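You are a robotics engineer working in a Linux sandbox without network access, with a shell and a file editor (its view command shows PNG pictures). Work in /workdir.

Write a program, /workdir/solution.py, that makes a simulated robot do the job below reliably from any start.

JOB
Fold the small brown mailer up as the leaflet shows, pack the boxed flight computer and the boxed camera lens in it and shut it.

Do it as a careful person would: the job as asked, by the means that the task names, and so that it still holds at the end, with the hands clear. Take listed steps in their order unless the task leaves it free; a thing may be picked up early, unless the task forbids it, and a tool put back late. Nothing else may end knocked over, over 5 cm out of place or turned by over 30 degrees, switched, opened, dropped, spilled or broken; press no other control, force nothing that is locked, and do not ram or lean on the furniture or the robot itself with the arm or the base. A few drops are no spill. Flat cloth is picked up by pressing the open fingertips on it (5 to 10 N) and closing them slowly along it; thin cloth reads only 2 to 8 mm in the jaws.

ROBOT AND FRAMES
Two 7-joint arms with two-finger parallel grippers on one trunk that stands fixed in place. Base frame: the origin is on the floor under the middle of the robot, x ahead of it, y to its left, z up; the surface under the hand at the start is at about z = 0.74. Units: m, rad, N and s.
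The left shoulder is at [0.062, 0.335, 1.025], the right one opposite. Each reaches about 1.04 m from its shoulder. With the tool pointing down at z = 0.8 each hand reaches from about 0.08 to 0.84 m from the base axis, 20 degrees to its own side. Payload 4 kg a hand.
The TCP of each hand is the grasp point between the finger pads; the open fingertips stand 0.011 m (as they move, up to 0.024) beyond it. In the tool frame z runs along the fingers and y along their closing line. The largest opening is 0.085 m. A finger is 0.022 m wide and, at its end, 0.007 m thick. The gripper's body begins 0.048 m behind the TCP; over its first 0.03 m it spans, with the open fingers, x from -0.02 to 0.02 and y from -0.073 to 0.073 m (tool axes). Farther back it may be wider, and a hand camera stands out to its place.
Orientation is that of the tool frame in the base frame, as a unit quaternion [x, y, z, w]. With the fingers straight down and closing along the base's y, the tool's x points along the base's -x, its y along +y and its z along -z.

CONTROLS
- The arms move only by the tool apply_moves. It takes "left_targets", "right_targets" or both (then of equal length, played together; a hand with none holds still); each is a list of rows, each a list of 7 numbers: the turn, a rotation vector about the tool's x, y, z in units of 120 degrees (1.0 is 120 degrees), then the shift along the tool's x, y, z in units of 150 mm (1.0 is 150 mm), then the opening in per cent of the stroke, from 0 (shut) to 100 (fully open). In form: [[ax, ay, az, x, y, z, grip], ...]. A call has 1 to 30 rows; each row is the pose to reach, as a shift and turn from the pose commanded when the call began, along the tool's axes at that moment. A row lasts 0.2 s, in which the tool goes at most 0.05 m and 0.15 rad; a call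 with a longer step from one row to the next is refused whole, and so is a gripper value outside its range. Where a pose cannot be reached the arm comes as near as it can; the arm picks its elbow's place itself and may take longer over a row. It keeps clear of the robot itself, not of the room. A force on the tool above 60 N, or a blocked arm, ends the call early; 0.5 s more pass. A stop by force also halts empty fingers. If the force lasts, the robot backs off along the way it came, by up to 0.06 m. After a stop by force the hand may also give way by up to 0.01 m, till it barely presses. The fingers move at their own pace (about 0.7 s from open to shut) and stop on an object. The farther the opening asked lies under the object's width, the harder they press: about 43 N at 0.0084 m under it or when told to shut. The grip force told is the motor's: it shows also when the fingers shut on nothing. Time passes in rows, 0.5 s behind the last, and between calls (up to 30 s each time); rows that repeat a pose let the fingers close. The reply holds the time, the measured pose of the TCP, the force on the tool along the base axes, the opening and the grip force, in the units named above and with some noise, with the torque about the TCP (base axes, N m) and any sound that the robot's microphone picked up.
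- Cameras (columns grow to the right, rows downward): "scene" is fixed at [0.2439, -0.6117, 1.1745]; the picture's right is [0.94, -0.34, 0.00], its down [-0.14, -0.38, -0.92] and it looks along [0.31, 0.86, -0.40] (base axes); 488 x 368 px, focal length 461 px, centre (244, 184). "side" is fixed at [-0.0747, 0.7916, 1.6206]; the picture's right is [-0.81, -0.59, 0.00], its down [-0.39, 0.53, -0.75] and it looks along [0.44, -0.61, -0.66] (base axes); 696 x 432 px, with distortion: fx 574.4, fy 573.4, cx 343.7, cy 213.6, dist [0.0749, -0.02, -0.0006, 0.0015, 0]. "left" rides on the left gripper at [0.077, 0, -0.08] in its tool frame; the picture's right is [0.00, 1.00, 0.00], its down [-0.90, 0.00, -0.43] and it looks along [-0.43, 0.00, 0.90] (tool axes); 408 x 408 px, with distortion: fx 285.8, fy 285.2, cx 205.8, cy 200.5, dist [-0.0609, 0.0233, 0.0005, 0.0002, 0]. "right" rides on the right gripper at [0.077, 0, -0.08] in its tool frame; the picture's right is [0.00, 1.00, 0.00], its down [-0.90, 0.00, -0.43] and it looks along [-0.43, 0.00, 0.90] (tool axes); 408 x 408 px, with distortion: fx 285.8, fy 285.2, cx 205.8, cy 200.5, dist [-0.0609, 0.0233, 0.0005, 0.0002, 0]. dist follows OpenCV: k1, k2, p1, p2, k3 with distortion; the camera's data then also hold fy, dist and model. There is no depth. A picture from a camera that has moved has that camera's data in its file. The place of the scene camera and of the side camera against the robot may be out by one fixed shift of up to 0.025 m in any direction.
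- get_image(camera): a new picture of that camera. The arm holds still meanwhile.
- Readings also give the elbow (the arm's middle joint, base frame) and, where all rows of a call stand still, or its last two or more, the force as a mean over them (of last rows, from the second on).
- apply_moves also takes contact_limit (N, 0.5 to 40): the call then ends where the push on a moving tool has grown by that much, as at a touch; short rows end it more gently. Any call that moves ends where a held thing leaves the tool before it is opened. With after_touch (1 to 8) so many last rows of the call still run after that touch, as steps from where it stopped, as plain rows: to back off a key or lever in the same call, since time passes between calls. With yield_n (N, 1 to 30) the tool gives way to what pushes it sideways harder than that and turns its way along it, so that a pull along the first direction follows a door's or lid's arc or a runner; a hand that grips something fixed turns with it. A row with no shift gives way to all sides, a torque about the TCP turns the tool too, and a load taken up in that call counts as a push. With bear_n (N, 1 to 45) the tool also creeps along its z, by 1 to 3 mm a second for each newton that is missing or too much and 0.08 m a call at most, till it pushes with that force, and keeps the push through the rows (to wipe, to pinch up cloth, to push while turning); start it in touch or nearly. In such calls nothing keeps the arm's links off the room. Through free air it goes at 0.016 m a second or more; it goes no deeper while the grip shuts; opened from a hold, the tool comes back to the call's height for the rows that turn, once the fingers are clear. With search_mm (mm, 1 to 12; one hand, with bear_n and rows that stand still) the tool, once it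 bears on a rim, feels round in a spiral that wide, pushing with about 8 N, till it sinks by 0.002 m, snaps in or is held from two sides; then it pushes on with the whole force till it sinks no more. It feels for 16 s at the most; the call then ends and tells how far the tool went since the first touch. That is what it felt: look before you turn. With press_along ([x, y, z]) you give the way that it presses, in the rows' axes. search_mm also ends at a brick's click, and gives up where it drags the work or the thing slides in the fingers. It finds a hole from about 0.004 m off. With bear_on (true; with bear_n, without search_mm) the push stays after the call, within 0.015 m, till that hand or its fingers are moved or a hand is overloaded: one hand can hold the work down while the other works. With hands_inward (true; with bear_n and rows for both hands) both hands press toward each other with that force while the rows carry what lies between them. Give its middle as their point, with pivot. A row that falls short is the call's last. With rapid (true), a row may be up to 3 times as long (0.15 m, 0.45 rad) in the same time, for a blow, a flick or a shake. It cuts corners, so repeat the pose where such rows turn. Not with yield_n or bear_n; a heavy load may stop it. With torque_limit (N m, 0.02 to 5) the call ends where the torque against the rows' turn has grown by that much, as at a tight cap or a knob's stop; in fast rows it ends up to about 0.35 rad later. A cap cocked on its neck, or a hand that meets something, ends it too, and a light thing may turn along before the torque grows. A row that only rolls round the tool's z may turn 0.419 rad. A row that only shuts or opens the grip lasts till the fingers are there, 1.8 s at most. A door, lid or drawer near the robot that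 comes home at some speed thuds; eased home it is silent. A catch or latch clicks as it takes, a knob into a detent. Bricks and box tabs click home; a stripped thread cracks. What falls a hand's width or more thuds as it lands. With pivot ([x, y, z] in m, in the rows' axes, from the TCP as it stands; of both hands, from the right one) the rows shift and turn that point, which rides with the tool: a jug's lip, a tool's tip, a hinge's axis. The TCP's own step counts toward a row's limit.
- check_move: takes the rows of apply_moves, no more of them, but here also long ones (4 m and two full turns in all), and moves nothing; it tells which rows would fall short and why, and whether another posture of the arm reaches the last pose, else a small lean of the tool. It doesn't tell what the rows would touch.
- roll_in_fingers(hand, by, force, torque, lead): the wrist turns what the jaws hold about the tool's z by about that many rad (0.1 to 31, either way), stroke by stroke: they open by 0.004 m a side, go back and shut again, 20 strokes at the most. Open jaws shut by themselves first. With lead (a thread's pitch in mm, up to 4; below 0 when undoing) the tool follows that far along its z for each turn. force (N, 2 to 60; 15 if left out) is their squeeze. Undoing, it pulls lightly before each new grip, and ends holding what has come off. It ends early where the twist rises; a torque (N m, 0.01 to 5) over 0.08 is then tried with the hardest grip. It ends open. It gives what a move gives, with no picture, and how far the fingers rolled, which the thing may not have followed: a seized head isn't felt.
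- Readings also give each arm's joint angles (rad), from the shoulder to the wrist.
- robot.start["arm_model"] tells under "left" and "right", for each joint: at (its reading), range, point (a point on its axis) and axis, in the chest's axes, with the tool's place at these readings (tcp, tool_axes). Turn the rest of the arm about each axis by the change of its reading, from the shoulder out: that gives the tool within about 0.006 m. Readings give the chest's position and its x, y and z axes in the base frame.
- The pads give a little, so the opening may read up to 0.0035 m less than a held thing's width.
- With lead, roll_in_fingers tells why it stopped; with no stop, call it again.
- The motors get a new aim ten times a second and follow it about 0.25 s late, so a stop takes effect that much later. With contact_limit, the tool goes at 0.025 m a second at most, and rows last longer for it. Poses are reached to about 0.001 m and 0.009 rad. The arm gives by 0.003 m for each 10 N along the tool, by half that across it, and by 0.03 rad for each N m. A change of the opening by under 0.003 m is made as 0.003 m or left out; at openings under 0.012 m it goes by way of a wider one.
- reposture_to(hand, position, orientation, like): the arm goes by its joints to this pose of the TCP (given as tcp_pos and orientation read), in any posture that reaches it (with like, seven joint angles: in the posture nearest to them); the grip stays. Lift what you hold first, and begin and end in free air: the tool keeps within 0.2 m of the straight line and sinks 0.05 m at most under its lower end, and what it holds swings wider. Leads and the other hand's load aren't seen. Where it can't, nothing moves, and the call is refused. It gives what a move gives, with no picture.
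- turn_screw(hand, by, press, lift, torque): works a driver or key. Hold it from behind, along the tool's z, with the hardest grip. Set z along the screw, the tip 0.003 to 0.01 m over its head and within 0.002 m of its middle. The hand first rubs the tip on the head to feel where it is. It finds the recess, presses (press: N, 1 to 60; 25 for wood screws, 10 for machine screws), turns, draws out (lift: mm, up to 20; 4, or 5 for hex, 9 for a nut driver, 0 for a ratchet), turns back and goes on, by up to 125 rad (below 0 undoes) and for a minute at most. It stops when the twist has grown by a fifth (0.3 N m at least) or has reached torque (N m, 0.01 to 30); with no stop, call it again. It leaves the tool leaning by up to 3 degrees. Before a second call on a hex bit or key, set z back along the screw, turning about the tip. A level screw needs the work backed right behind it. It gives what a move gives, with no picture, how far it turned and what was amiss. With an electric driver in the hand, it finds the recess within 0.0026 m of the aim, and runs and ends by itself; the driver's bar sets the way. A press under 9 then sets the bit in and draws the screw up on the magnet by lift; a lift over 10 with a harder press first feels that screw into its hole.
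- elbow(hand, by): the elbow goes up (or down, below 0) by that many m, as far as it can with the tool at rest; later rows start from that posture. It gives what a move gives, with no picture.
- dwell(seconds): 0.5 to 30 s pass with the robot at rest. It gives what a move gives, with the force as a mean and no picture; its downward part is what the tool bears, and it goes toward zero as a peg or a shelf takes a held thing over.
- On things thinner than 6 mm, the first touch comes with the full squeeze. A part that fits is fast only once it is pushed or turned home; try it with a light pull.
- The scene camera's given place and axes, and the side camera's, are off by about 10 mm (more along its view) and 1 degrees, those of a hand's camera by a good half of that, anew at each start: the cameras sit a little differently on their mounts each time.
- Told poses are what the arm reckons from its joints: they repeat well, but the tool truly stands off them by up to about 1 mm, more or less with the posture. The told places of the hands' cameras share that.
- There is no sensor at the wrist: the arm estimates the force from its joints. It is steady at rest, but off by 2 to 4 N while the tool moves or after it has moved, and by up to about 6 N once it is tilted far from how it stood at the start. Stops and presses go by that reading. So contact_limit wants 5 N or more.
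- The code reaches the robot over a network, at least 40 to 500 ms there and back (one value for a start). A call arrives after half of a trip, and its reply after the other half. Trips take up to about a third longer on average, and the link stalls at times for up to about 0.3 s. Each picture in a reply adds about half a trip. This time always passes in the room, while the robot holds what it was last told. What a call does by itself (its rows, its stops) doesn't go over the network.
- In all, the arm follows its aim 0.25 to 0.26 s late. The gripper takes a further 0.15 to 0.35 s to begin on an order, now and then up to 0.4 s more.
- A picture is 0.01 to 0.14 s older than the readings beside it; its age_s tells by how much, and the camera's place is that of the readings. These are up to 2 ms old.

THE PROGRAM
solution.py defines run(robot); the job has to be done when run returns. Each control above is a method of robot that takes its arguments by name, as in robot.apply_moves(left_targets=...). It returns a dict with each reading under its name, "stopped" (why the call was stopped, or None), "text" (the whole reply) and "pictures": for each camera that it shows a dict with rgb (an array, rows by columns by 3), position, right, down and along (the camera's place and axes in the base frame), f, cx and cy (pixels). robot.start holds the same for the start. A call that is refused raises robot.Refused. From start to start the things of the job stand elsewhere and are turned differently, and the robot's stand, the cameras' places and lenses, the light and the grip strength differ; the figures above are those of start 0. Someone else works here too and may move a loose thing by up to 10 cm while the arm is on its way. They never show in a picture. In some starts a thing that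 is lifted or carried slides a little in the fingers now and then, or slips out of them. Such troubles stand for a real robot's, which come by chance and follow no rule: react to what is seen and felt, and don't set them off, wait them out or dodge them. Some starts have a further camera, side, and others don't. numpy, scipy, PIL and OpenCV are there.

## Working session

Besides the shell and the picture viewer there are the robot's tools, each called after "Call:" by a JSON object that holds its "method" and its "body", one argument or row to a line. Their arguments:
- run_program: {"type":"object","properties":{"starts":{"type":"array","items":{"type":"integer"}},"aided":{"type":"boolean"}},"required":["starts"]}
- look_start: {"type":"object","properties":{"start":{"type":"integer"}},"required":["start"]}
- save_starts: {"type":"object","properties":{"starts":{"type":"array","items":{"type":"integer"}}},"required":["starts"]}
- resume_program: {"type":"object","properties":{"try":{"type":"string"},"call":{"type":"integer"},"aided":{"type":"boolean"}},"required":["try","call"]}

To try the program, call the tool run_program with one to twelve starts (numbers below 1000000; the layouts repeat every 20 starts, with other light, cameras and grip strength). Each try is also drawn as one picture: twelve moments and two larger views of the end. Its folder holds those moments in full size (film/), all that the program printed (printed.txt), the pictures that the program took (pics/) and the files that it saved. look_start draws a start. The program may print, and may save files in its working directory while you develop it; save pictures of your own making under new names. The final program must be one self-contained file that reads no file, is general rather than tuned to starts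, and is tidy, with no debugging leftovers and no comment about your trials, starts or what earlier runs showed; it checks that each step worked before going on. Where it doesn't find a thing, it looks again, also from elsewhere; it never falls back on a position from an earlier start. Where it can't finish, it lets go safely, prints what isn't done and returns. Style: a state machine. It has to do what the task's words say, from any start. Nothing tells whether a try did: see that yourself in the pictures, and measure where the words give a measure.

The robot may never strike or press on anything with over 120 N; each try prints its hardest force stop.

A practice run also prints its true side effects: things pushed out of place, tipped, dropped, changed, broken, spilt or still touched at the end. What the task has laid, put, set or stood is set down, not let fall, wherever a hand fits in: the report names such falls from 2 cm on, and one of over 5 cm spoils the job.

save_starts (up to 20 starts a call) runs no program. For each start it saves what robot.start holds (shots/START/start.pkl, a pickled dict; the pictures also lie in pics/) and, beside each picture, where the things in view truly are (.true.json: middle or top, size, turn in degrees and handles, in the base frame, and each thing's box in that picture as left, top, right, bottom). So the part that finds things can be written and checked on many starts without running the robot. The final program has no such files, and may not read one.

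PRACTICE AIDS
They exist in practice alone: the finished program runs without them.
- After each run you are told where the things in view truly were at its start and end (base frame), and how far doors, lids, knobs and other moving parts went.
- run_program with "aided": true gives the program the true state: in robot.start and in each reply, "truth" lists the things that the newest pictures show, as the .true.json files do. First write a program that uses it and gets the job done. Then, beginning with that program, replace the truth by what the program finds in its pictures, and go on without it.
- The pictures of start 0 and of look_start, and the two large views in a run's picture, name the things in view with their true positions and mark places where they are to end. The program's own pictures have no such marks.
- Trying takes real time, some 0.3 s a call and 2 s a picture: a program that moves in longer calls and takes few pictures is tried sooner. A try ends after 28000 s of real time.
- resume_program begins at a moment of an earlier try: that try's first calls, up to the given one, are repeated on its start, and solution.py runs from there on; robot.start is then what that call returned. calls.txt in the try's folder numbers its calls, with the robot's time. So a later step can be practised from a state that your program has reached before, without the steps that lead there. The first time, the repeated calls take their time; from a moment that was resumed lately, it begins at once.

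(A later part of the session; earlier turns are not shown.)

```bash
cd /workdir; cat src/c_vision.py
```

```text
# ---------------------------------------------------------------- seeing

def blank_panels():
    """The flat blank: for each panel its parent, a point and the direction of its hinge, and its outline."""
    def box(u0, u1, v0, v1):
        return [(u0, v0), (u1, v0), (u1, v1), (u0, v1)]
    tuck = [(210.1, 72), (239, 72), (256.7, 64.7), (264, 47)]
    ear = np.array([(54.4, 84.8), (54.4, 128.7), (58.4, 132.7), (92, 132.7), (106.5, 113), (109.5, 84.8)])
    wing = [(113.6, 77.2), (117.8, 90), (123, 99.3), (133, 110.6), (143.5, 118.8), (159, 126.5), (188, 126.5), (204, 77.2)]
    panels = {"floor": (None, (0, 0), (0, 0), box(-51.4, 51.4, -88.1, 88.1)),
              "front wall": ("floor", (-51.4, 0), (0, 1), box(-110.7, -51.4, -84.8, 84.8)),
              "back wall": ("floor", (51.4, 0), (0, -1), box(51.4, 110.6, -84.8, 84.8)),
              "lid": ("back wall", (110.6, 0), (0, -1), box(110.6, 210.1, -77.2, 77.2)),
              "tuck": ("lid", (210.1, 0), (0, -1), tuck + [(u, -v) for u, v in tuck[::-1]])}
    for side, name in HAND.items():
        for part, parent, outline in (("front ear", "front wall", ear * (-1, 1)), ("back ear", "back wall", ear), ("wing", "lid", wing),
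                                      ("outer wall", "floor", box(-52.9, 52.9, 88.1, 147.3)),
                                      ("wall top", f"{name} outer wall", box(-50, 50, 147.3, 154)),
                                      ("inner wall", f"{name} wall top", [(-49, 154), (49, 154), (46.4, 211.3), (-46.4, 211.3)])):
            outline = np.array(outline) * (1, side)
            panels[f"{name} {part}"] = (parent, outline[0], (side, 0), outline)
    return panels


class Blank:
    """The mailer as hinged panels, with points strung along their edges."""

    def __init__(self):
        panels = blank_panels()
        self.names = list(panels)
        self.parents = [self.names.index(parent or "floor") for parent, *_ in panels.values()]
        self.pivots = [np.array([*pivot, 1.5]) for _, pivot, _, _ in panels.values()]
        self.hinges = [np.array([*axis, 0.0]) for _, _, axis, _ in panels.values()]
        self.borders, edges = [], []
        for panel, (*_, outline) in enumerate(panels.values()):
            corners = np.array(outline, float)
            ends = np.roll(corners, -1, 0)
            outward = turned(90, ends - corners) / np.linalg.norm(ends - corners, axis=1)[:, None]
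            outward *= np.sign(outward[0] @ (corners[0] - corners.mean(0)))
            self.borders.append((outward, (outward * corners).sum(1)))
            edges += [(panel, *edge) for edge in zip(corners, ends, outward)]
        rows, pieces = [], 0
        for panel, start, end, out in edges:
            length = np.linalg.norm(end - start)
            count, cuts = int(np.ceil(length / 4)), int(np.ceil(length / 28))
            for t in (np.arange(count) + 0.5) / count:
                point = start + (end - start) * t
                beyond = [other for other in range(len(panels)) if self.inside(other, point + 0.5 * out)]
                if length > 8 and (not beyond or beyond[0] == self.parents[panel]):
                    rows += [(panel, pieces + int(t * cuts), bool(beyond), face, *point, 1.5 + 1.5 * face, *out, 0) for face in (1, -1)]
            pieces += cuts
        rows = np.array(rows)
        self.panel, self.piece, self.on_hinge, self.face = rows[:, :4].astype(int).T
        self.points, self.outward = rows[:, 4:7], rows[:, 7:]

    def inside(self, panel, points):
        outward, limit = self.borders[panel]
        return (points[..., :2] @ outward.T <= limit).all(-1)

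    def frames(self, state):
        """Turn and shift of each panel; a state is x, y, yaw and the angles of the hinges."""
        turns, shifts = [rotation([0, 0, state[2]])], [np.array([*state[:2], 0])]
        for parent, pivot, hinge, angle in zip(self.parents[1:], self.pivots[1:], self.hinges[1:], state[3:]):
            turns.append(turns[parent] @ rotation(hinge * angle))
            shifts.append(shifts[parent] + (turns[parent] - turns[-1]) @ pivot)
        return np.array(turns), np.array(shifts)

    def placed(self, state):
        turns, shifts = self.frames(state)
        return np.einsum("nij,nj->ni", turns[self.panel], self.points) + shifts[self.panel]

    def edges(self, state, eye):
        """The edge points that can be seen from eye: their numbers, places and directions."""
        turns, shifts = self.frames(state)
        points, turn = self.placed(state), turns[self.panel]
        up, out, sight = turn[:, :, 2], np.einsum("nij,nj->ni", turn, self.outward), eye - points
        seen = ((up * sight).sum(1) * self.face > 0) | ((out * sight).sum(1) > 0)
        seen &= (self.on_hinge == 0) | (abs(state[2 + self.panel]) > 25)
        for panel, (turn, shift) in enumerate(zip(turns, shifts)):
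            start, way = (points - shift) @ turn, sight @ turn
            t = (1.5 - start[:, 2]) / (way[:, 2] + 1e-9)
            seen &= ~((t > 0.002) & (t < 1) & (self.panel != panel) & self.inside(panel, start + way * t[:, None]))
        return np.flatnonzero(seen), points[seen], np.cross(up, out)[seen]


class View:
    """A picture without distortion, its camera, and the edges in it."""

    def __init__(self, picture, mount):
        self.mount = mount
        self.picture = picture  # dev
        self.lens = np.array([[picture["f"], 0, picture["cx"]], [0, picture.get("fy", picture["f"]), picture["cy"]], [0, 0, 1]])
        self.told_eye = 1000 * np.array(picture["position"]) - (0, 0, TABLE_Z - EDGE_SHADOW)
        self.told_axes = np.array([picture["right"], picture["down"], picture["along"]])
        rgb = np.array(picture["rgb"], np.float32)
        if picture.get("dist") is not None:
            rgb = cv2.undistort(rgb, self.lens, np.array(picture["dist"]))
        self.rgb = cv2.GaussianBlur(rgb, (0, 0), 0.8)
        level = np.log(self.rgb + 12)
        lit, warmth = self.rgb[..., 0] >= min(60, self.rgb[..., 0].max()), level[..., 0] - level[..., 2]
        wood = np.median(level[lit & (warmth >= np.median(warmth[lit]))], axis=0)
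        red, green, blue = (level - wood).transpose(2, 0, 1)
        self.coloured = {"red": (red - green > 0.2) & (red + blue - 2 * green > 0.36), "blue": blue - red > 0.7}
        self.brown = (self.rgb[..., 0] > 30) & (red - blue > -0.22) & ~self.coloured["red"]
        self.white = (red - blue < -0.22) & (red > -0.35)
        dark = cv2.morphologyEx(np.uint8((self.rgb[..., 0] < 55) & ~self.brown), cv2.MORPH_OPEN, np.ones((4, 4), np.uint8))
        foreign = dark | self.coloured["red"] | self.coloured["blue"]
        self.usable = np.float32(grown(self.brown, 3) & ~grown(foreign, 3))
        self.usable[:3] = self.usable[-3:] = self.usable[:, :3] = self.usable[:, -3:] = 0
        slope = (cv2.Scharr(level, -1, 1, 0) + 1j * cv2.Scharr(level, -1, 0, 1)) / 32
        doubled = (slope ** 2).mean(2)
        doubled /= abs(doubled) + EDGE_CONTRAST ** 2
        self.field = np.dstack([doubled.real, doubled.imag, np.ones_like(red)]).astype(np.float32) * self.usable[..., None]
        self.blurred = {}

    def pose(self, mount=None):
        """The camera's place and axes, with the error of its mount (shift and turn) taken out."""
        mount = self.mount if mount is None else mount
        return self.told_eye + mount[:3] @ self.told_axes, rotation(mount[3:]) @ self.told_axes

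    def project(self, points, mount=None):
        eye, axes = self.pose(mount)
        pixels = (points - eye) @ (self.lens @ axes).T
        return pixels[..., :2] / np.maximum(pixels[..., 2:], 10)

    def on_level(self, pixels, z):
        eye, axes = self.pose()
        rays = np.c_[pixels, np.ones(len(pixels))] @ np.linalg.inv(self.lens @ axes).T
        return eye + rays * (z - eye[2]) / rays[:, 2:]

    def line(self, points, along):
        """Pixels and unit normals of edge points, and the pixels per mm along the edge."""
        pixels = self.project(points)
        step = self.project(points + along) - pixels
        scale = np.linalg.norm(step, axis=-1) + 1e-6
        return pixels, step[..., ::-1] * (1, -1) / scale[..., None], scale

    def support(self, pixels, normals, blur):
        """How plainly an edge runs through each pixel, square to its normal, and whether that pixel counts."""
        if blur not in self.blurred:
            self.blurred[blur] = cv2.GaussianBlur(self.field, (0, 0), blur)
        where = np.float32(np.clip(pixels, -9, 9999)).reshape(-1, pixels.shape[-2], 2)
        values = cv2.remap(self.blurred[blur], where, None, cv2.INTER_LINEAR).reshape(*pixels.shape[:-1], 3)
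        nx, ny = normals[..., 0], normals[..., 1]
        return values[..., 0] * (nx * nx - ny * ny) + values[..., 1] * 2 * nx * ny, values[..., 2]


class Mailer:
    """Where the mailer stands and how far each hinge is bent, kept up by fitting its edges to pictures."""

    def __init__(self):
        self.blank = Blank()
        self.state = np.zeros(2 + len(self.blank.names))
        self.locked = np.zeros(len(self.state), bool)

    @property
    def place(self):
        return self.state[:3].copy()

    def index(self, hinge):
        return 2 + self.blank.names.index(hinge)

    def __getitem__(self, hinge):
        return self.state[self.index(hinge)]

    def __setitem__(self, hinge, angle):
        self.state[self.index(hinge)] = angle

    def latch(self, side):
        """Notes that a side wall has clicked home, which fixes it, the ears in it and their walls."""
        parts = ("outer wall", "wall top", "inner wall", "front ear", "back ear")
        for hinge in ("front wall", "back wall", *[f"{HAND[side]} {part}" for part in parts]):
            self[hinge], self.locked[self.index(hinge)] = 90, True

    def evidence(self, state, views):
        """Length of visible edge that the pictures bear out, and the whole; edges that fall together count once."""
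        found = whole = 0
        for view in views:
            _, points, along = self.blank.edges(state, view.pose()[0])
            if len(points):
                pixels, normals, scale = view.line(points, along)
                support, counts = view.support(pixels, normals, 1.0)
                crowding = np.exp(-cdist(pixels, pixels, "sqeuclidean") / 10) @ scale
                length = scale / np.maximum(crowding, 1)
                found, whole = found + support @ length, whole + counts @ length
        return found, whole

    def score(self, state, views):
        found, whole = self.evidence(state, views)
        return found - 0.15 * whole

    def quality(self, views):
        found, whole = self.evidence(self.state, views)
        return found / (whole + 20)

    def best_places(self, places, views, blur, count):
        """Of many places (x, y, yaw) the ones that fit best, leaving out near neighbours."""
        scores = np.zeros(len(places))
        for view in views:
            _, points, along = self.blank.edges(self.state, view.pose()[0])
            pick = slice(None, None, max(1, len(points) // 130))
            points, along = points[pick] - (*self.state[:2], 0), along[pick]
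            for yaw in np.unique(places[:, 2]):
                rows, turn = np.flatnonzero(places[:, 2] == yaw), rotation([0, 0, yaw - self.state[2]]).T
                pixels, normals, scale = view.line(points @ turn + places[rows, None] * (1, 1, 0), along @ turn)
                scores[rows] += (view.support(pixels, normals, blur)[0] * np.minimum(scale, 1)).sum(1) * pick.step
        best = []
        for _ in range(count):
            best.append(places[scores.argmax()])
            scores[np.linalg.norm((places - best[-1]) * (1, 1, 2.5), axis=1) < 22] = -np.inf
        return best

    def search(self, views, spans, count=3, spread=1.0):
        """Looks for the mailer within spans of its last place."""
        candidates = [self.state]
        for place in self.best_places(grid(self.place, spans, (9, 9, 4)), views, 3.5, count):
            place = self.best_places(grid(place, (9, 9, 4), (3, 3, 1)), views, 2.0, 1)[0]
            candidates.append(np.r_[place[:2], wrap(place[2]), self.state[3:]])
        self.state = max((self.fitted(state, views, spread) for state in candidates), key=lambda state: self.score(state, views))

    def find_angle(self, hinge, views, low, high):
        trials = np.tile(self.state, (int((high - low) / 2) + 1, 1))
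        trials[:, self.index(hinge)] = np.linspace(low, high, len(trials))
        self.state = max([self.state, *trials], key=lambda state: self.score(state, views))

    def track(self, views, hinges):
        """Follows the mailer to its new place; hinges are the ones that were worked on, each with the angle it should have."""
        before = {hinge: self[hinge] for hinge in hinges}
        for hinge, angle in hinges.items():
            self[hinge] = angle
        self.search(views, (110, 110, 32))
        for _ in range(2 if hinges else 0):
            for hinge, angle in hinges.items():
                self.find_angle(hinge, views, min(before[hinge], angle) - 14, max(before[hinge], angle) + 14)
            self.state = self.fitted(self.state, views)

    def swing_onto(self, view):
        """Corrects the aim of a camera that is far off, so that its picture shows the mailer where it is."""
        _, points, along = self.blank.edges(self.state, view.pose()[0])
        pixels, normals, _ = view.line(points[::4], along[::4])
        shifts = grid((0, 0), (60, 60), (2, 2))
        right, down = shifts[view.support(pixels + shifts[:, None], normals, 3.0)[0].sum(1).argmax()]
        view.mount[3:5] += np.degrees(np.array([-down, right]) / view.lens[0, 0])

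    def fitted(self, state, views, spread=1.0, mounts=()):
        """The state drawn to the edges in the pictures; the camera mounts that are given are corrected too."""
        size = len(state)
        bent = np.r_[True, True, True, abs(state[3:]) > 1] & ~self.locked
        free = np.r_[np.flatnonzero(bent), size + np.arange(6 * len(mounts))].astype(int)
        doubt = np.r_[30, 30, 10, np.full(size - 3, 2.0), np.tile([8, 8, 8, 1, 1, 1], len(mounts))][free]
        expected = np.r_[state, np.zeros(6 * len(mounts))]
        values = np.concatenate([state, *mounts])
        for reach in np.array([5, 3.5, 2.5, 1.5, 1.5]) * (spread, spread, 1, 1, 1):
            nudges = values + 0.05 * np.eye(len(values))[free]
            nudged = [self.blank.placed(nudge[:size]) for nudge in nudges]
            slopes, gaps, weights = [np.zeros((0, len(free)))], [[]], [[]]
            for view in views:
                numbers, points, along = self.blank.edges(values[:size], view.pose()[0])
                if not len(numbers):
                    continue
                pixels, normals, scale = view.line(points, along)
                offsets = np.arange(-2 * reach, 2 * reach + 0.1, 0.25)
                support, counts = view.support(pixels + offsets[:, None, None] * normals, normals, 0.9)
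                member = (np.unique(self.blank.piece[numbers])[:, None] == self.blank.piece[numbers]) * counts.min(0) * np.minimum(scale, 1)
                amount = member.sum(1) + 1e-6
                member /= amount[:, None]
                profile = member @ support.T
                peak = (profile * np.exp(-0.5 * (offsets / (1.5 * reach)) ** 2)).argmax(1)
                own = [k for k, mount in enumerate(mounts) if mount is view.mount]
                moves = [view.project(places[numbers], nudge[size + 6 * own[0]:][:6] if own else None) - pixels
                         for nudge, places in zip(nudges, nudged)]
                slopes.append(member @ (np.array(moves) * normals).sum(2).T / 0.05)
                gaps.append(offsets[peak])
                weights.append(np.clip(profile[np.arange(len(peak)), peak] - 0.1, 0, 1) * np.minimum(amount / 5, 1) * 2)
            slopes, gaps, weights = map(np.concatenate, (slopes, gaps, weights))
            step = np.zeros(len(free))
            for softness in (2 * reach, reach, 0.6 * reach):
                trust = weights / (1 + ((slopes @ step - gaps) / softness) ** 2) ** 2
                step = np.linalg.solve(slopes.T * trust @ slopes + np.diag(doubt ** -2),
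                                       slopes.T @ (trust * gaps) + (expected - values)[free] / doubt ** 2)
            values[free] += step
            for k, mount in enumerate(mounts):
                mount[:] = values[size + 6 * k:][:6]
        return values[:size]


class Part:
    """One of the two boxed parts, known by its colour and size."""

    def __init__(self, name, colour, length, width, side):
        self.name, self.colour, self.length, self.width, self.side = name, colour, length, width, side
        self.radius = np.hypot(length, width) / 2
        self.place = None
        self.packed = False

    def corners(self, place):
        rim = place[:2] + turned(place[2], np.array([(1, 1), (1, -1), (-1, -1), (-1, 1)]) * (self.length / 2, self.width / 2))
        return np.array([(x, y, z + EDGE_SHADOW) for x, y in rim for z in (0, PART_HEIGHT)])

    def patches(self, view):
        """The pixels of each patch of this part's colour."""
        mask = view.coloured[self.colour]
        count, labels = cv2.connectedComponents(np.uint8(grown(mask, 5)))
        patches = [np.argwhere(mask & (labels == label))[:, ::-1] for label in range(1, count)]
        return [patch for patch in patches if len(patch) > 40]

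    def sightings(self, view):
        """Places at which the part, lying flat, has the outline of a patch; each with its pixels per mm."""
        directions = np.array([turned(angle, (1, 0)) for angle in range(0, 360, 10)]).T
        for patch in self.patches(view):
            x, y, _ = view.on_level(patch.mean(0)[None], PART_HEIGHT / 2)[0]
            cut_off = patch.min() < 3 or (patch.max(0) > np.array(view.brown.shape[::-1]) - 4).any()
            if cut_off or not (150 < x < 800 and abs(y) < 650):
                continue
            extent = (patch @ directions).max(0)

            def misfit(place):
                gaps = (view.project(self.corners(place)) @ directions).max(0) - extent - 1.5
                return gaps - 0.6 * gaps.mean()
            fit = min((least_squares(misfit, (x, y, yaw), max_nfev=15) for yaw in (0, 45, 90, 135)), key=lambda fit: fit.cost)
            scale = view.lens[0, 0] / np.linalg.norm(view.pose()[0] - (x, y, 0))
            if np.sqrt(np.mean(fit.fun ** 2)) < 0.8 + scale:
                yield scale, fit.x

    def find(self, views):
        """Takes the place from the closest view that shows the whole part, and tells whether there is one."""
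        seen = [sighting for view in views for sighting in self.sightings(view)]
        if seen:
            self.place = max(seen, key=lambda sighting: sighting[0])[1]
        return bool(seen)

    def shows_in(self, mailer, view):
        """Whether the part is seen lying on the floor of the folded mailer."""
        for patch in self.patches(view):
            u, v = turned(-mailer.place[2], view.on_level(patch, PART_HEIGHT + 4)[:, :2] - mailer.place[:2]).T
            covered = len(patch) * (np.linalg.norm(view.pose()[0] - (*mailer.place[:2], 0)) / view.lens[0, 0]) ** 2
            if ((abs(u) < 58) & (abs(v) < 86)).mean() > 0.95 and covered > 0.25 * self.length * self.width:
                return True
        return False


def leaflet_foot(views):
    """The x of the leaflet's lower edge, or None."""
    xs, feet = np.arange(540, 950, 3.0), []
    points = np.array([[(x, y, 0) for y in range(-120, 121, 8)] for x in xs])
    for view in views:
        share = cv2.remap(np.float32(view.white), np.float32(view.project(points)), None, cv2.INTER_NEAREST).mean(1)
        feet += list(xs[share > 0.35][:1])
    return float(np.median(feet)) if len(feet) > 1 else None
```

```bash
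cd /workdir; sed -n 1,300p src/d_skills.py
```

```text
# ---------------------------------------------------------------- looking and holding

class Workplace:
    """The robot at the table: what it knows of the things there, and how it looks at and holds them."""

    def __init__(self, robot):
        self.robot, self.hands, self.mailer = robot, Hands(robot), Mailer()
        self.parts = [Part("boxed flight computer", "blue", 72, 52, LEFT), Part("boxed camera lens", "red", 56, 46, RIGHT)]
        self.mounts = {camera: np.zeros(6) for camera in ("left", "right", "scene")}
        self.foot = None
        self.holding = dict.fromkeys(HAND)

    def view(self, camera):
        return View(self.robot.get_image(camera=camera)["pictures"][camera], self.mounts[camera])

    def watch(self, side, tip=PARK, bearing=None, target=None):
        """Takes the hand to where its camera overlooks the mailer or another target; tip and bearing are told for the left."""
        target = self.mailer.place[:2] if target is None else target
        bearing = self.hands.key[side][3] if bearing is None else side * bearing
        self.hands.approach(side, [watching(side, np.multiply(tip, (1, side, 1)), bearing, (*target, 20))], slack=1.2)

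    def views_from_round_about(self, target):
        views = []
        for side, camera in HAND.items():
            for tip, bearing in ((PARK, -180), ((380, 120, 260), -180), ((460, 120, 260), 0), (PARK, 0)):
                self.watch(side, tip, bearing, target)
                views.append(self.view(camera))
        return views

    def survey(self):
        """Finds the flat blank, the parts and the leaflet; the blank also serves to calibrate the cameras."""
        mailer, mounts = self.mailer, list(self.mounts.values())
        mailer.state[:3] = *WORK_AREA, 0
        for mount in mounts:
            mount[:] = 0
        for side in HAND:
            self.watch(side)
        views = self.views_from_round_about(WORK_AREA)
        mailer.search([views[0], views[-1]], (180, 270, 180), count=6, spread=1.5)
        for spread in (2, 1):
            mailer.state = mailer.fitted(mailer.state, views, spread, mounts[:2])
        views.append(self.view("scene"))
        mailer.swing_onto(views[-1])
        for spread in (2, 1):
            mailer.state = mailer.fitted(mailer.state, views, spread, mounts)
        self.seen('survey', views)  # dev
        if min(mailer.quality([view]) for view in views) < 0.3:
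            raise StepFailed("the pictures do not agree on the blank's place")
        self.foot = leaflet_foot(views)
        if self.foot is None:
            raise StepFailed("the leaflet was not found")
        for part in self.parts:
            if not part.find(views):
                self.search_for(part)

    def search_for(self, part):
        for side, x, y in ((part.side, 430, 310), (part.side, 400, 140), (-part.side, 400, 140), (-part.side, 430, 310)):
            self.watch(side, (x, y, 300), -180, (x + 40, side * y))
            found = part.find([self.view(HAND[side])])
            self.watch(side)
            if found:
                return
        raise StepFailed(f"the {part.name} was not found")

    def look(self, hinges=None, views=None):
        """Brings the places of the mailer and the parts up to date, and the angles of the given hinges."""
        views = views or [self.view(camera) for camera in self.mounts]
        self.mailer.track(views, hinges or {})
        for part in self.parts:
            if not part.packed:
                part.find(views)
        self.seen('look', views, hinges)  # dev
        if self.mailer.quality(views) < 0.2:
            raise StepFailed("the mailer is not plainly in sight")

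    def has_moved(self):
        before = self.mailer.place
        self.look()
        return np.linalg.norm(wrap(self.mailer.place - before) * (1, 1, 2)) > 7

    def confirm_place(self):
        """Makes sure, before the first touch, that the mailer still stands where the hand was sent."""
        if self.has_moved():
            raise StepFailed("the mailer has moved")

    def key(self, side, u, v, z, bearing=0, lean=(0, 0), opening=0, at=(0, 0)):
        """A key given in the mailer's frame; at is the chosen fingertip point of the upright hand, in u and v."""
        x, y, yaw = self.mailer.place
        bearing, at_u, at_v = side * bearing, at[0], side * at[1]
        return np.array([*(x, y) + turned(yaw, [u, side * v]), z, bearing + yaw, *turned(yaw, [lean[0], side * lean[1]]),
                         opening, at_u * cos(bearing) + at_v * sin(bearing), at_u * sin(bearing) - at_v * cos(bearing)])

    def way(self, side, u, v, z):
        """A direction given in the mailer's frame."""
        return np.array([*turned(self.mailer.place[2], [u, side * v]), z])

    def touch_down(self, side):
        if not self.hands.touch(side, (0, 0, -25)):
            raise StepFailed(f"the {HAND[side]} hand felt nothing under it")

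    def press_down(self, side, u, v, **pose):
        """Holds the mailer to the table with a fingertip."""
        key = self.key(side, u, v, 3, **pose)
        self.hands.approach(side, [moved(key, (0, 0, 10)), key])
        if not any(self.holding.values()):
            self.confirm_place()
        self.touch_down(side)
        self.holding[side] = "floor"
        self.hands.bear(side, 38, (0, 0, -1), stay=True)

    def grip_side_wall(self, side):
        """Holds the mailer by a finished side wall."""
        hands = self.hands
        grip = self.key(side, 0, 84.7, 36, bearing=-180, lean=(-38, 0), opening=32)
        hands.approach(side, [moved(grip, self.way(side, -35, 0, 50)), grip])
        if not any(self.holding.values()):
            self.confirm_place()
        self.holding[side] = "wall"
        hands.move(side, grip, step=12)
        hands.set_opening(side, 0)
        if not 3 < hands.opening(side) < 15:
            raise StepFailed("the side wall is not between the fingers")

    def let_go(self, side):
        """Takes the hand off what it holds or touches, and up to where it watches."""
        hands = self.hands
        if self.holding[side] == "wall":
            hands.set_opening(side, 26)
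            hands.shift(side, (0, 0, 12))
            hands.settle(side)
            clear = moved(hands.key[side], self.way(side, -50, 0, 65))
            hands.move(side, clear, np.array([*clear[:3] + (0, 0, 30), clear[3], *clear[4:6] / 2, *clear[6:]]), step=15)
        elif self.holding[side]:
            lifted = moved(hands.key[side], (0, 0, 20))
            hands.move(side, lifted, moved(lifted, -70 * tool_pose(lifted)[1][:, 2]), step=15)
        self.holding[side] = None
        hands.settle(side)
        self.watch(side)


# ---------------------------------------------------------------- moving things

class Packer(Workplace):
    """Slides the blank to where both arms can work on it, and carries the parts."""

    def stations(self):
        """The x for the mailer while it lies flat, and once its lid is raised."""
        return np.clip(self.foot - 308, 335, 425), np.clip(self.foot - 195, 450, 462)

    def align(self, station):
        """Brings the mailer to x = station in front of the robot, with its lid pointing away."""
        for _ in range(20):
            x, y, yaw = self.mailer.place
            self.clear_the_way(station)
            if abs(x - station) < 8 and abs(y) < 15 and abs(yaw) < 4:
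                for side in HAND:
                    self.let_go(side)
                return
            turn = np.clip(-yaw, -35, 35) if x < station + 18 else 0
            self.slide(np.array([station - x, -y]), turn)
        raise StepFailed("the blank does not follow the fingers")

    def slide(self, shift, turn):
        """One stroke toward a shift and turn of the blank, under a fingertip of each hand; it lags behind them."""
        hands, (*origin, yaw) = self.hands, self.mailer.place
        pairs = np.array(SLIDING_POINTS if self.mailer["back wall"] < 10 else SLIDING_POINTS[:1])
        pair = max([*pairs, *pairs[:, ::-1]], key=lambda pair: turned(yaw + turn / 2, (pair[0] - pair[1]) / np.linalg.norm(pair[0] - pair[1]))[1])
        middle, half = turned(yaw, pair.mean(0)), turned(yaw, (pair[0] - pair[1]) / 2)
        shift = shift + turned(turn, middle) - middle
        travel = max(np.linalg.norm(shift + side * (turned(turn, half) - half)) for side in HAND)
        shares = np.linspace(-0.15, 1.2, 12) * min(1, 115 / travel)

        def finger(side, share, z):
            return np.array([*origin + middle + share * shift + turned(share * turn, side * half), z, (share - 0.5) * turn, 0, 0, 0, 0, 0])
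        for side in HAND:
            hands.approach(side, [finger(side, shares[0], 13), finger(side, shares[-1], 3)], slack=0.8)
        self.holding = dict.fromkeys(HAND, "floor")
        if self.has_moved():
            return
        for side in HAND:
            self.touch_down(side)
        hands.call({side: [finger(side, share, hands.key[side][2]) for share in shares[[0, 0, *range(12), -1, -1]]] for side in HAND},
                   bear_n=12)
        for side in HAND:
            hands.settle(side)
        hands.call({side: [moved(hands.key[side], (0, 0, z)) for z in (10, 40, 70)] for side in HAND})
        self.mailer.state[:3] = *origin + middle + shares[-1] / 1.2 * shift - turned(shares[-1] / 1.2 * turn, middle), yaw + shares[-1] / 1.2 * turn
        self.look()

    def clear_the_way(self, x):
        """Moves aside the parts that the blank would sweep on its way to x and beyond, or the hands folding it."""
        start, last = self.mailer.place, self.stations()[1]
        outline = self.mailer.blank.points[::6, :2]
        busy = [start[:2] + (np.array([x, 0]) - start[:2]) * share + turned(yaw, outline)
                for share in np.linspace(0, 1, 5) for yaw in np.linspace(start[2], 0, 12)]
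        busy += [outline + (along, 0) for along in np.linspace(x, last, 4)]
        busy += [grid((last, 0), (25, 335), (25, 33)), grid((x + 165, 180), (20, 20), (20, 20))]
        busy = np.concatenate(busy)
        for part in self.parts:
            spots = np.r_[[part.place[:2]], grid((self.foot - 250, 360 * part.side), (140, 80), (20, 10))]
            room = np.array([np.linalg.norm(busy - spot, axis=1).min() for spot in spots]) - part.radius
            if room[0] < 8:
                detour = np.linalg.norm(spots - spots[0], axis=1) + 10 * np.maximum(0, 30 - room)
                detour[(spots[:, 0] < 330) | (spots[:, 0] > 600)] = np.inf
                spot = spots[detour.argmin()]
                for side in HAND:
                    self.let_go(side)
                self.pick(part, lambda grip: [np.array([*spot, *grip[2:]])])
                self.set_down(part, spot)

    def pick(self, part, then):
        """Grips a part across its width, after a last look from just above it; then gives the keys that follow a grip."""
        hands, side = self.hands, part.side

        def grasp(about, z, opening=STROKE):
            x, y, yaw = part.place
            bearing = about + wrap(yaw - about, 180)
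            return np.array([x, y, z, bearing, *turned(bearing, (15, 0)), opening, 0, 0])

        def route(about):
            return [grasp(about, 85), grasp(about, 9.5), *then(grasp(about, 9.5, part.width - 6))]
        for _ in range(3):
            hover, *rest = min(map(route, (-140 * side, 40 * side)), key=lambda keys: max(1, hands.arm[side].postures(keys)[1][0]))
            hands.approach(side, [hover, *rest])
            if not part.find([self.view(HAND[side])]):
                self.search_for(part)
            elif np.linalg.norm(grasp(hover[3], 85)[:4] - hover[:4]) < 20:
                break
        else:
            raise StepFailed(f"the {part.name} does not stay in its place")
        self.seen('pick', [], part)  # dev
        hands.move(side, grasp(hover[3], 32, part.width + 24), step=20)
        if hands.touch(side, (0, 0, -22.5), 10):
            raise StepFailed(f"a finger came down on the {part.name}")
        hands.set_opening(side, part.width + 12)
        hands.set_opening(side, part.width - 6)
        self.holding[side], hands.carrying = part, True
        self.check_grip(part)

    def check_grip(self, part):
        self.log('grip', part.side)  # dev
        if not -4 < self.hands.opening(part.side) - part.width < 3:
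            raise StepFailed(f"the {part.name} is not in the fingers")

    def release(self, part, direction):
        """Lowers a part along the direction until it rests, and draws the opened hand back."""
        hands, side = self.hands, part.side
        self.check_grip(part)
        hands.touch(side, 22 * direction, 6)
        self.log('down', side)  # dev
        self.holding[side], hands.carrying = None, False
        hands.set_opening(side, part.width + 7)
        hands.shift(side, -95 * direction, step=20)

    def set_down(self, part, spot):
        hands, side = self.hands, part.side
        here = hands.key[side]
        height = max(here[2], 22)
        hands.move(side, raised(here, height), np.array([*spot, height, *here[3:]]), np.array([*spot, 22, *here[3:]]), step=20)
        self.release(part, np.array([0, 0, -1.0]))
        part.place[:2] = spot
        self.watch(side)
        self.look()

    def lies_in_mailer(self, part):
        self.watch(part.side, (self.mailer.place[0] - 20, 50, 260), -180)
        part.packed = part.shows_in(self.mailer, self.view(HAND[part.side]))
        self.watch(part.side)
        return part.packed

    def pack(self, part):
        """Lays a part in the far half of the floor, with the hand leaning away from the side wall there."""
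        hands, side = self.hands, part.side

        def down():
            flat = self.key(side, 4, part.width / 2 - 60, 9.5, bearing=-180, lean=(-15, 0))
            axes = rotation(self.way(side, -16 * side, 0, 0)) @ tool_pose(flat)[1]
            return key_of(side, flat[:3] + (0, 0, 3 + part.width / 2 * sin(16)), axes, part.width - 6)

        def back(distance):
            return moved(down(), -distance * tool_pose(down())[1][:, 2])

        def carry(grip):
            over = back(95)
            beside = self.key(side, 0, 290, over[2])[:3]
            return [raised(grip, over[2]), np.array([*beside, *grip[3:]]), np.array([*beside, *over[3:]]), over]
        self.pick(part, lambda grip: [*carry(grip), down()])
        hands.move(side, *carry(hands.key[side]), step=20)
        self.check_grip(part)
        self.look()
        hands.move(side, back(95), back(12), step=20)
        self.release(part, tool_pose(down())[1][:, 2])
        if not self.lies_in_mailer(part):
            raise StepFailed(f"the {part.name} is not seen in the mailer")


# ---------------------------------------------------------------- folding
#
# A crease springs back to about 0.6 of the angle at which it was held, so each one is taken far past square.
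```

```bash
cd /workdir; sed -n 300,600p src/d_skills.py
```

```text
class Folder(Packer):
    """The folds, one method to each."""

    def crank(self, side, hinge, start, inward, radius, then):
        """Lifts a flat flap by the friction of a pad on its edge, until it stays half raised; the pad ends beside that edge."""
        hands = self.hands

        def arc(a, r=radius):
            return inward * (radius - r * cos(a)) + (0, 0, r * sin(a))
        beside = moved(start, arc(35, radius + 10))
        if self.mailer[hinge] > 25:
            hands.approach(side, [beside, *then])
            return
        for _ in range(ATTEMPTS):
            hands.approach(side, [moved(start, -6 * inward + (0, 0, 12)), start, *then])
            self.touch_down(side)
            hands.shift(side, 4 * inward + (0, 0, 0.3))
            hands.bear(side, 12, inward)
            self.log('push', side)  # dev
            for a in range(0, 75, 15):
                rows = [moved(hands.key[side], arc(b) - arc(a)) for b in np.linspace(a, a + 15, 11)[1:]]
                hands.bear(side, 12, inward * cos(a + 7) - (0, 0, sin(a + 7)), rows)
                if np.linalg.norm(hands.key[side][:3] - rows[-1][:3]) > 9:
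                    break
            self.log(f'crank{a}', side)  # dev
            hands.move(side, moved(start, arc(55, radius + 4)), beside, step=6)
            hands.settle(side)
            self.look({hinge: 42})
            if self.mailer[hinge] > 25:
                return
        raise StepFailed(f"the {hinge} stays flat")

    @staticmethod
    def catch_path(length):
        """Distances from the hinge and heights by which an upright finger rights a half-raised flap.

        It first rises faster than the flap's edge does, so that friction lifts the edge."""
        return length * np.array([(1.02, 0.08), (0.92, 0.08), (0.76, 0.42), (0.56, 0.66), (0.28, 0.76), (0.03, 0.76)])

    def raise_lid(self):
        """Pinches the tuck and swings the lid up by it, so that the lid stays clear of the table and the leaflet."""
        hands, side = self.hands, RIGHT

        def far_pad(out, z, opening=STROKE, lean=4):
            return self.key(side, 210.1 + out, 0, z, bearing=90, lean=(lean, 0), opening=opening, at=(opening / 2, 0))

        def pinch(angle, lean, opening=0):
            return self.key(side, 51.4 + 159.5 * cos(angle) - 26 * sin(lean), 0, 1.5 + 159.5 * sin(angle) + 26 * cos(lean),
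                            bearing=90, lean=(-lean, 0), opening=opening)

        def arc():
            return [pinch(a, np.interp(a, [0, 60], [15, 22])) for a in range(0, 111, 5)]
        self.align(self.stations()[0])
        self.press_down(-side, 165, 40, bearing=90, lean=(0, 38), at=(0, 11))
        self.crank(side, "tuck", far_pad(53.9, 0), self.way(side, -1, 0, 0), 53.9, arc())
        hands.move(side, *[far_pad(*point) for point in self.catch_path(53.9)], step=4)
        hands.move(side, far_pad(1.5, 27, 50, 0), far_pad(1.5, 27, 8, 0), step=3)
        hands.move(side, pinch(0, 0, 8))
        self.holding[side] = "flap"
        hands.set_opening(side, 0)
        self.log('pinched', side)  # dev
        self.let_go(-side)
        self.press_down(-side, -40, 78, bearing=-180, lean=(18, 42), at=(11, 6.5))
        hands.move(side, *arc(), step=8)
        self.log('rise', side)  # dev
        hands.move(side, *arc()[:11:-1], pinch(56, 20), step=15)
        hands.set_opening(side, 40)
        self.holding[side] = None
        hands.shift(side, self.way(side, -15, 0, 45))
        hands.clear_z = OVER_LID
        self.let_go(-side)
        self.let_go(side)

    def fold_front_wall(self):
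        hands, side = self.hands, RIGHT

        def near_pad(out, z, v=-22, opening=STROKE):
            return self.key(side, -51.4 - out, v, z, bearing=90, lean=(-4, 0), opening=opening, at=(-opening / 2, 0))

        def behind(angle, radius=46):
            return near_pad(radius * cos(angle) + 1.5 * sin(angle), 1.5 + radius * sin(angle) - 1.5 * cos(angle), 24, 32)

        def sweep():
            return [behind(a) for a in np.linspace(94, 161, 12)]
        self.align(self.stations()[1])
        self.press_down(-side, 32, 58, bearing=90, lean=(0, 35), at=(0, 11))
        self.crank(side, "front wall", near_pad(59.3, 0), self.way(side, 1, 0, 0), 59.3, sweep())
        catch = [near_pad(*point, 24) for point in self.catch_path(59.3)]
        hands.move(side, near_pad(66, 35, 24), moved(catch[0], self.way(side, -3, 0, 0)))
        hands.move(side, *catch, step=4)
        hands.move(side, *[near_pad(1.8, 45, 24, opening) for opening in range(80, 31, -4)])
        hands.move(side, *sweep(), step=4)
        hands.wait(SET_TIME)
        self.log('over', side)  # dev
        hands.move(side, *sweep()[::-3], behind(75, 54), behind(75, 80), step=10)
        self.let_go(side)
        self.let_go(-side)

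    def fold_back_wall(self):
        """Pushes the lid up from behind and over, then presses the back wall down toward the floor."""
        hands, side = self.hands, RIGHT
        self.press_down(-side, -15, 128, bearing=90, lean=(0, 40), at=(0, 11))

        def finger(angle, radius, below=0):
            return self.key(side, 51.4 + radius * cos(angle) + 1.5 * sin(angle), -40,
                            radius * sin(angle) - 1.5 * cos(angle) + 1.5 - below, lean=(0, 20), at=(-11, 0))
        rise = [finger(a, 160, np.interp(a, [43, 85], [26, 14])) for a in np.linspace(min(self.mailer["back wall"], 80), 88, 10)]
        over = [finger(a, 145) for a in range(95, 131, 5)]
        press = [finger(a, 48) for a in range(130, 163, 4)]
        hands.approach(side, [moved(rise[0], self.way(side, 22, 0, 0)), *rise, *over, *press])
        hands.move(side, *rise, *over, *press, step=8)
        hands.wait(SET_TIME)
        self.log('over', side)  # dev
        hands.move(side, *press[::-2], *over[::-2], *rise[:3:-2], finger(55, 175), step=15)
        self.let_go(side)
        self.let_go(-side)

    def steady_for(self, side):
        """Has the other hand hold the mailer while the given side is folded."""
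        if self.holding[-side]:
            return
        if side == LEFT:
            self.press_down(RIGHT, -5, 55, bearing=-180, lean=(-15, 25), at=(-11, 6.5))
        else:
            self.grip_side_wall(LEFT)

    def fold_ears(self, side):
        """Sweeps round the ears of the back and front walls, low down where the walls are stiff."""
        hands = self.hands
        self.steady_for(side)
        for end, ear in ((1, "back ear"), (-1, "front ear")):
            def finger(angle, radius=35, z=12):
                clear = 11 * abs(cos(angle)) + 4.6 * abs(sin(angle)) + 1.5
                return self.key(side, end * (53.5 - radius * sin(angle) + clear * cos(angle)),
                                84.8 + radius * cos(angle) + clear * sin(angle), z, bearing=-180,
                                lean=(np.interp(angle, [20, 90], [4, -12]) if end > 0 else 0, 45))
            if self.mailer[f"{HAND[side]} {ear}"] > 75:
                continue
            sweep = [finger(a) for a in np.linspace(-30, 153, 24)]
            sweep[0] = moved(sweep[0], self.way(side, 22 * end, 0, 0))
            hands.approach(side, [moved(sweep[0], self.way(side, 0, 38, 0)), *sweep])
            hands.move(side, *sweep, step=8)
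            hands.wait(SET_TIME)
            self.log('ear', side)  # dev
            hands.move(side, *sweep[:12:-2], finger(60, 40), finger(35, 50, 20), step=15)
        self.watch(side)

    def roll_side_wall(self, side):
        """Rolls the double wall up and over the ears between the two fingers."""
        hands = self.hands
        self.steady_for(side)

        def inner_pad(v, z, lean, opening=0):
            return self.key(side, 0, v, z, bearing=-180, lean=(np.interp(z + 2 * (100 - v), [0, 60], [0, -12]), lean),
                            opening=opening, at=(0, -opening / 2))

        def at_fold(angle, lean, opening=0):
            corner = (88.1, 1.5) + turned(angle, (np.interp(angle, [0, 30], [78, 74]), np.interp(angle, [0, 30], [12, 10])))
            return inner_pad(*corner + turned(-lean, (6.5, 0)), lean, opening)
        edge = self.key(side, 0, 213.1, 0, bearing=-180, lean=(0, 4), opening=STROKE, at=(0, STROKE / 2))
        catch = [inner_pad(220, 12, 49), inner_pad(190, 10, 49)]
        rise = [at_fold(a, np.interp(a, [32, 72], [49, 27])) for a in range(0, 73, 8)]
        spread = [at_fold(72, 27, opening) for opening in range(12, 46, 3)]
        over = [inner_pad(*pose) for pose in ((103, 73, 46, 45), (86, 75, 46, 45), (70, 73, 45, 45), (58, 68, 32, 42),
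                                              (54, 62, 22, 42), (56, 50, 8, 37), (62, 38, 0, 30))]
        over += [self.key(side, u, v, z, bearing=-180, lean=(lean, 0), opening=opening)
                 for u, v, z, lean, opening in ((18, 81, 33, -28, 22), (32, 84.5, 26, -42, 14))]
        self.crank(side, f"{HAND[side]} inner wall", edge, self.way(side, 0, -1, 0), 59.1, [*catch, *rise, *over])
        hands.shift(side, self.way(side, 0, 10, 45))
        hands.move(side, moved(catch[0], (0, 0, 45)), catch[0])
        hands.move(side, *catch, *rise, step=6)
        self.log('rise', side)  # dev
        hands.move(side, *spread)
        hands.move(side, *over, step=3)
        self.log('in', side)  # dev
        self.holding[side] = "wall"
        self.seat_side_wall(side)
        self.let_go(-side)
        if side == RIGHT:
            self.let_go(side)

    def seat_side_wall(self, side):
        """Leans on the rolled wall with the palm and squeezes it until its tab clicks home; the hand stays on it."""
        hands, clicks = self.hands, self.hands.clicks
        hands.set_opening(side, 0)
        hands.wait(2)
        self.log('shut', side)  # dev
        hands.set_opening(side, 16)
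        hands.touch(side, (0, 0, -14), 8)
        hands.bear(side, 15, (0, 0, -1))
        for force in (20, 28, 32, 36, 40):
            hands.set_opening(side, 26)
            hands.bear(side, force, (0, 0, -1))
            hands.set_opening(side, 0)
            self.log(f'shut{force}', side)  # dev
            if hands.clicks > clicks:
                hands.bear(side, 25, (0, 0, -1), stay=True)
                self.mailer.latch(side)
                return
        raise StepFailed("the side wall did not click home")

    def fold_wing(self, side):
        """Sweeps round a wing of the upright lid."""
        hands = self.hands
        self.grip_side_wall(-side)

        def finger(angle, radius=38):
            clear = 11 * abs(cos(angle)) + 4.2 * abs(sin(angle)) + 1.5
            return self.key(side, 52.5 - radius * sin(angle) + clear * cos(angle), 77.2 + radius * cos(angle) + clear * sin(angle),
                            97, bearing=-180, lean=(np.interp(angle, [20, 90], [4, -12]), 48))
        sweep = [finger(a) for a in np.linspace(-10, 166, 24)]
        sweep[0] = moved(sweep[0], self.way(side, 12, 0, 0))
        hands.approach(side, [moved(sweep[0], self.way(side, 0, 45, 0)), *sweep])
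        hands.move(side, *sweep, step=8)
        hands.wait(SET_TIME)
        self.log('wing', side)  # dev
        hands.move(side, *sweep[:13:-2], finger(70, 40), finger(50, 70), step=15)
        self.watch(side)
        if side == LEFT:
            self.let_go(-side)

    def crease_tuck(self):
        """Bends the tuck of the upright lid forward, with the fingertip on its edge."""
        hands, side = self.hands, RIGHT
        self.steady_for(side)

        def finger(angle):
            edge = 11 if angle > 105 else 0
            u, z = (53, 159.5) + turned(angle, (1, 53 - edge))
            return self.key(side, u, 0, z, bearing=-180, lean=(-15, 0), at=(edge, 0))
        sweep = [finger(a) for a in np.linspace(self.mailer["tuck"], 121, 19)]
        hands.approach(side, [moved(sweep[0], (0, 0, 15)), *sweep])
        hands.move(side, *sweep, step=8)
        self.log('tuck', side)  # dev
        hands.move(side, *sweep[:2:-2], moved(finger(45), (0, 0, 25)), step=12)
        self.let_go(side)
        self.let_go(-side)

    def shut_lid(self):
        """Takes lid and tuck between the fingertips like a wedge, swings them down until the tuck is in, and presses it home."""
        hands, side = self.hands, RIGHT
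        hinge, edge, start = np.array([52.5, 60.7]), np.array([0.0, 99.5]), np.clip(self.mailer["lid"], 0, 54)

        def near_pad(bend, opening, angle):
            u, z = hinge + turned(angle, edge + turned(bend, (1.5, 31)))
            return self.key(side, u, 0, z, bearing=90, lean=(18 - angle, 0), opening=opening, at=(-opening / 2, 0))

        def far_pad(angle, opening, lean):
            u, z = hinge + turned(angle, (1.5, 76))
            return self.key(side, u, 0, z, bearing=90, lean=(lean, 0), opening=opening, at=(opening / 2, 0))
        bend = [near_pad(b, 39, start) for b in range(45, 121, 5)]
        swing = [near_pad(120, 31, a) for a in np.arange(64, start - 1, -2)[::-1]]
        leave = [far_pad(np.interp(w, [31, 46], [64, 68]), w, np.interp(w, [31, 46], [-46, -22])) for w in range(34, 47, 3)]
        press = [far_pad(a, 46, np.interp(a, [68, 88], [-22, 10])) for a in range(70, 89, 2)]
        hands.approach(side, [moved(bend[0], (0, 0, 15)), *bend, *swing, *press])
        self.confirm_place()
        hands.move(side, *bend, step=3)
        hands.move(side, near_pad(120, 35, start), swing[0], swing[0])
        self.log('wedge', side)  # dev
        hands.move(side, *swing, step=6)
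        self.log('swung', side)  # dev
        hands.move(side, *leave, *press, step=6)
        hands.wait(SET_TIME)
        self.log('pressed', side)  # dev
        hands.shift(side, (0, 0, 50), step=12)
        hands.move(side, self.key(side, -38, 0, 115, bearing=90))
        hands.touch(side, (0, 0, -60), 8)
        hands.bear(side, 15, (0, 0, -1))
        hands.wait(SET_TIME)
        self.log('home', side)  # dev
        hands.shift(side, (0, 0, 60), step=12)
        self.let_go(side)
```

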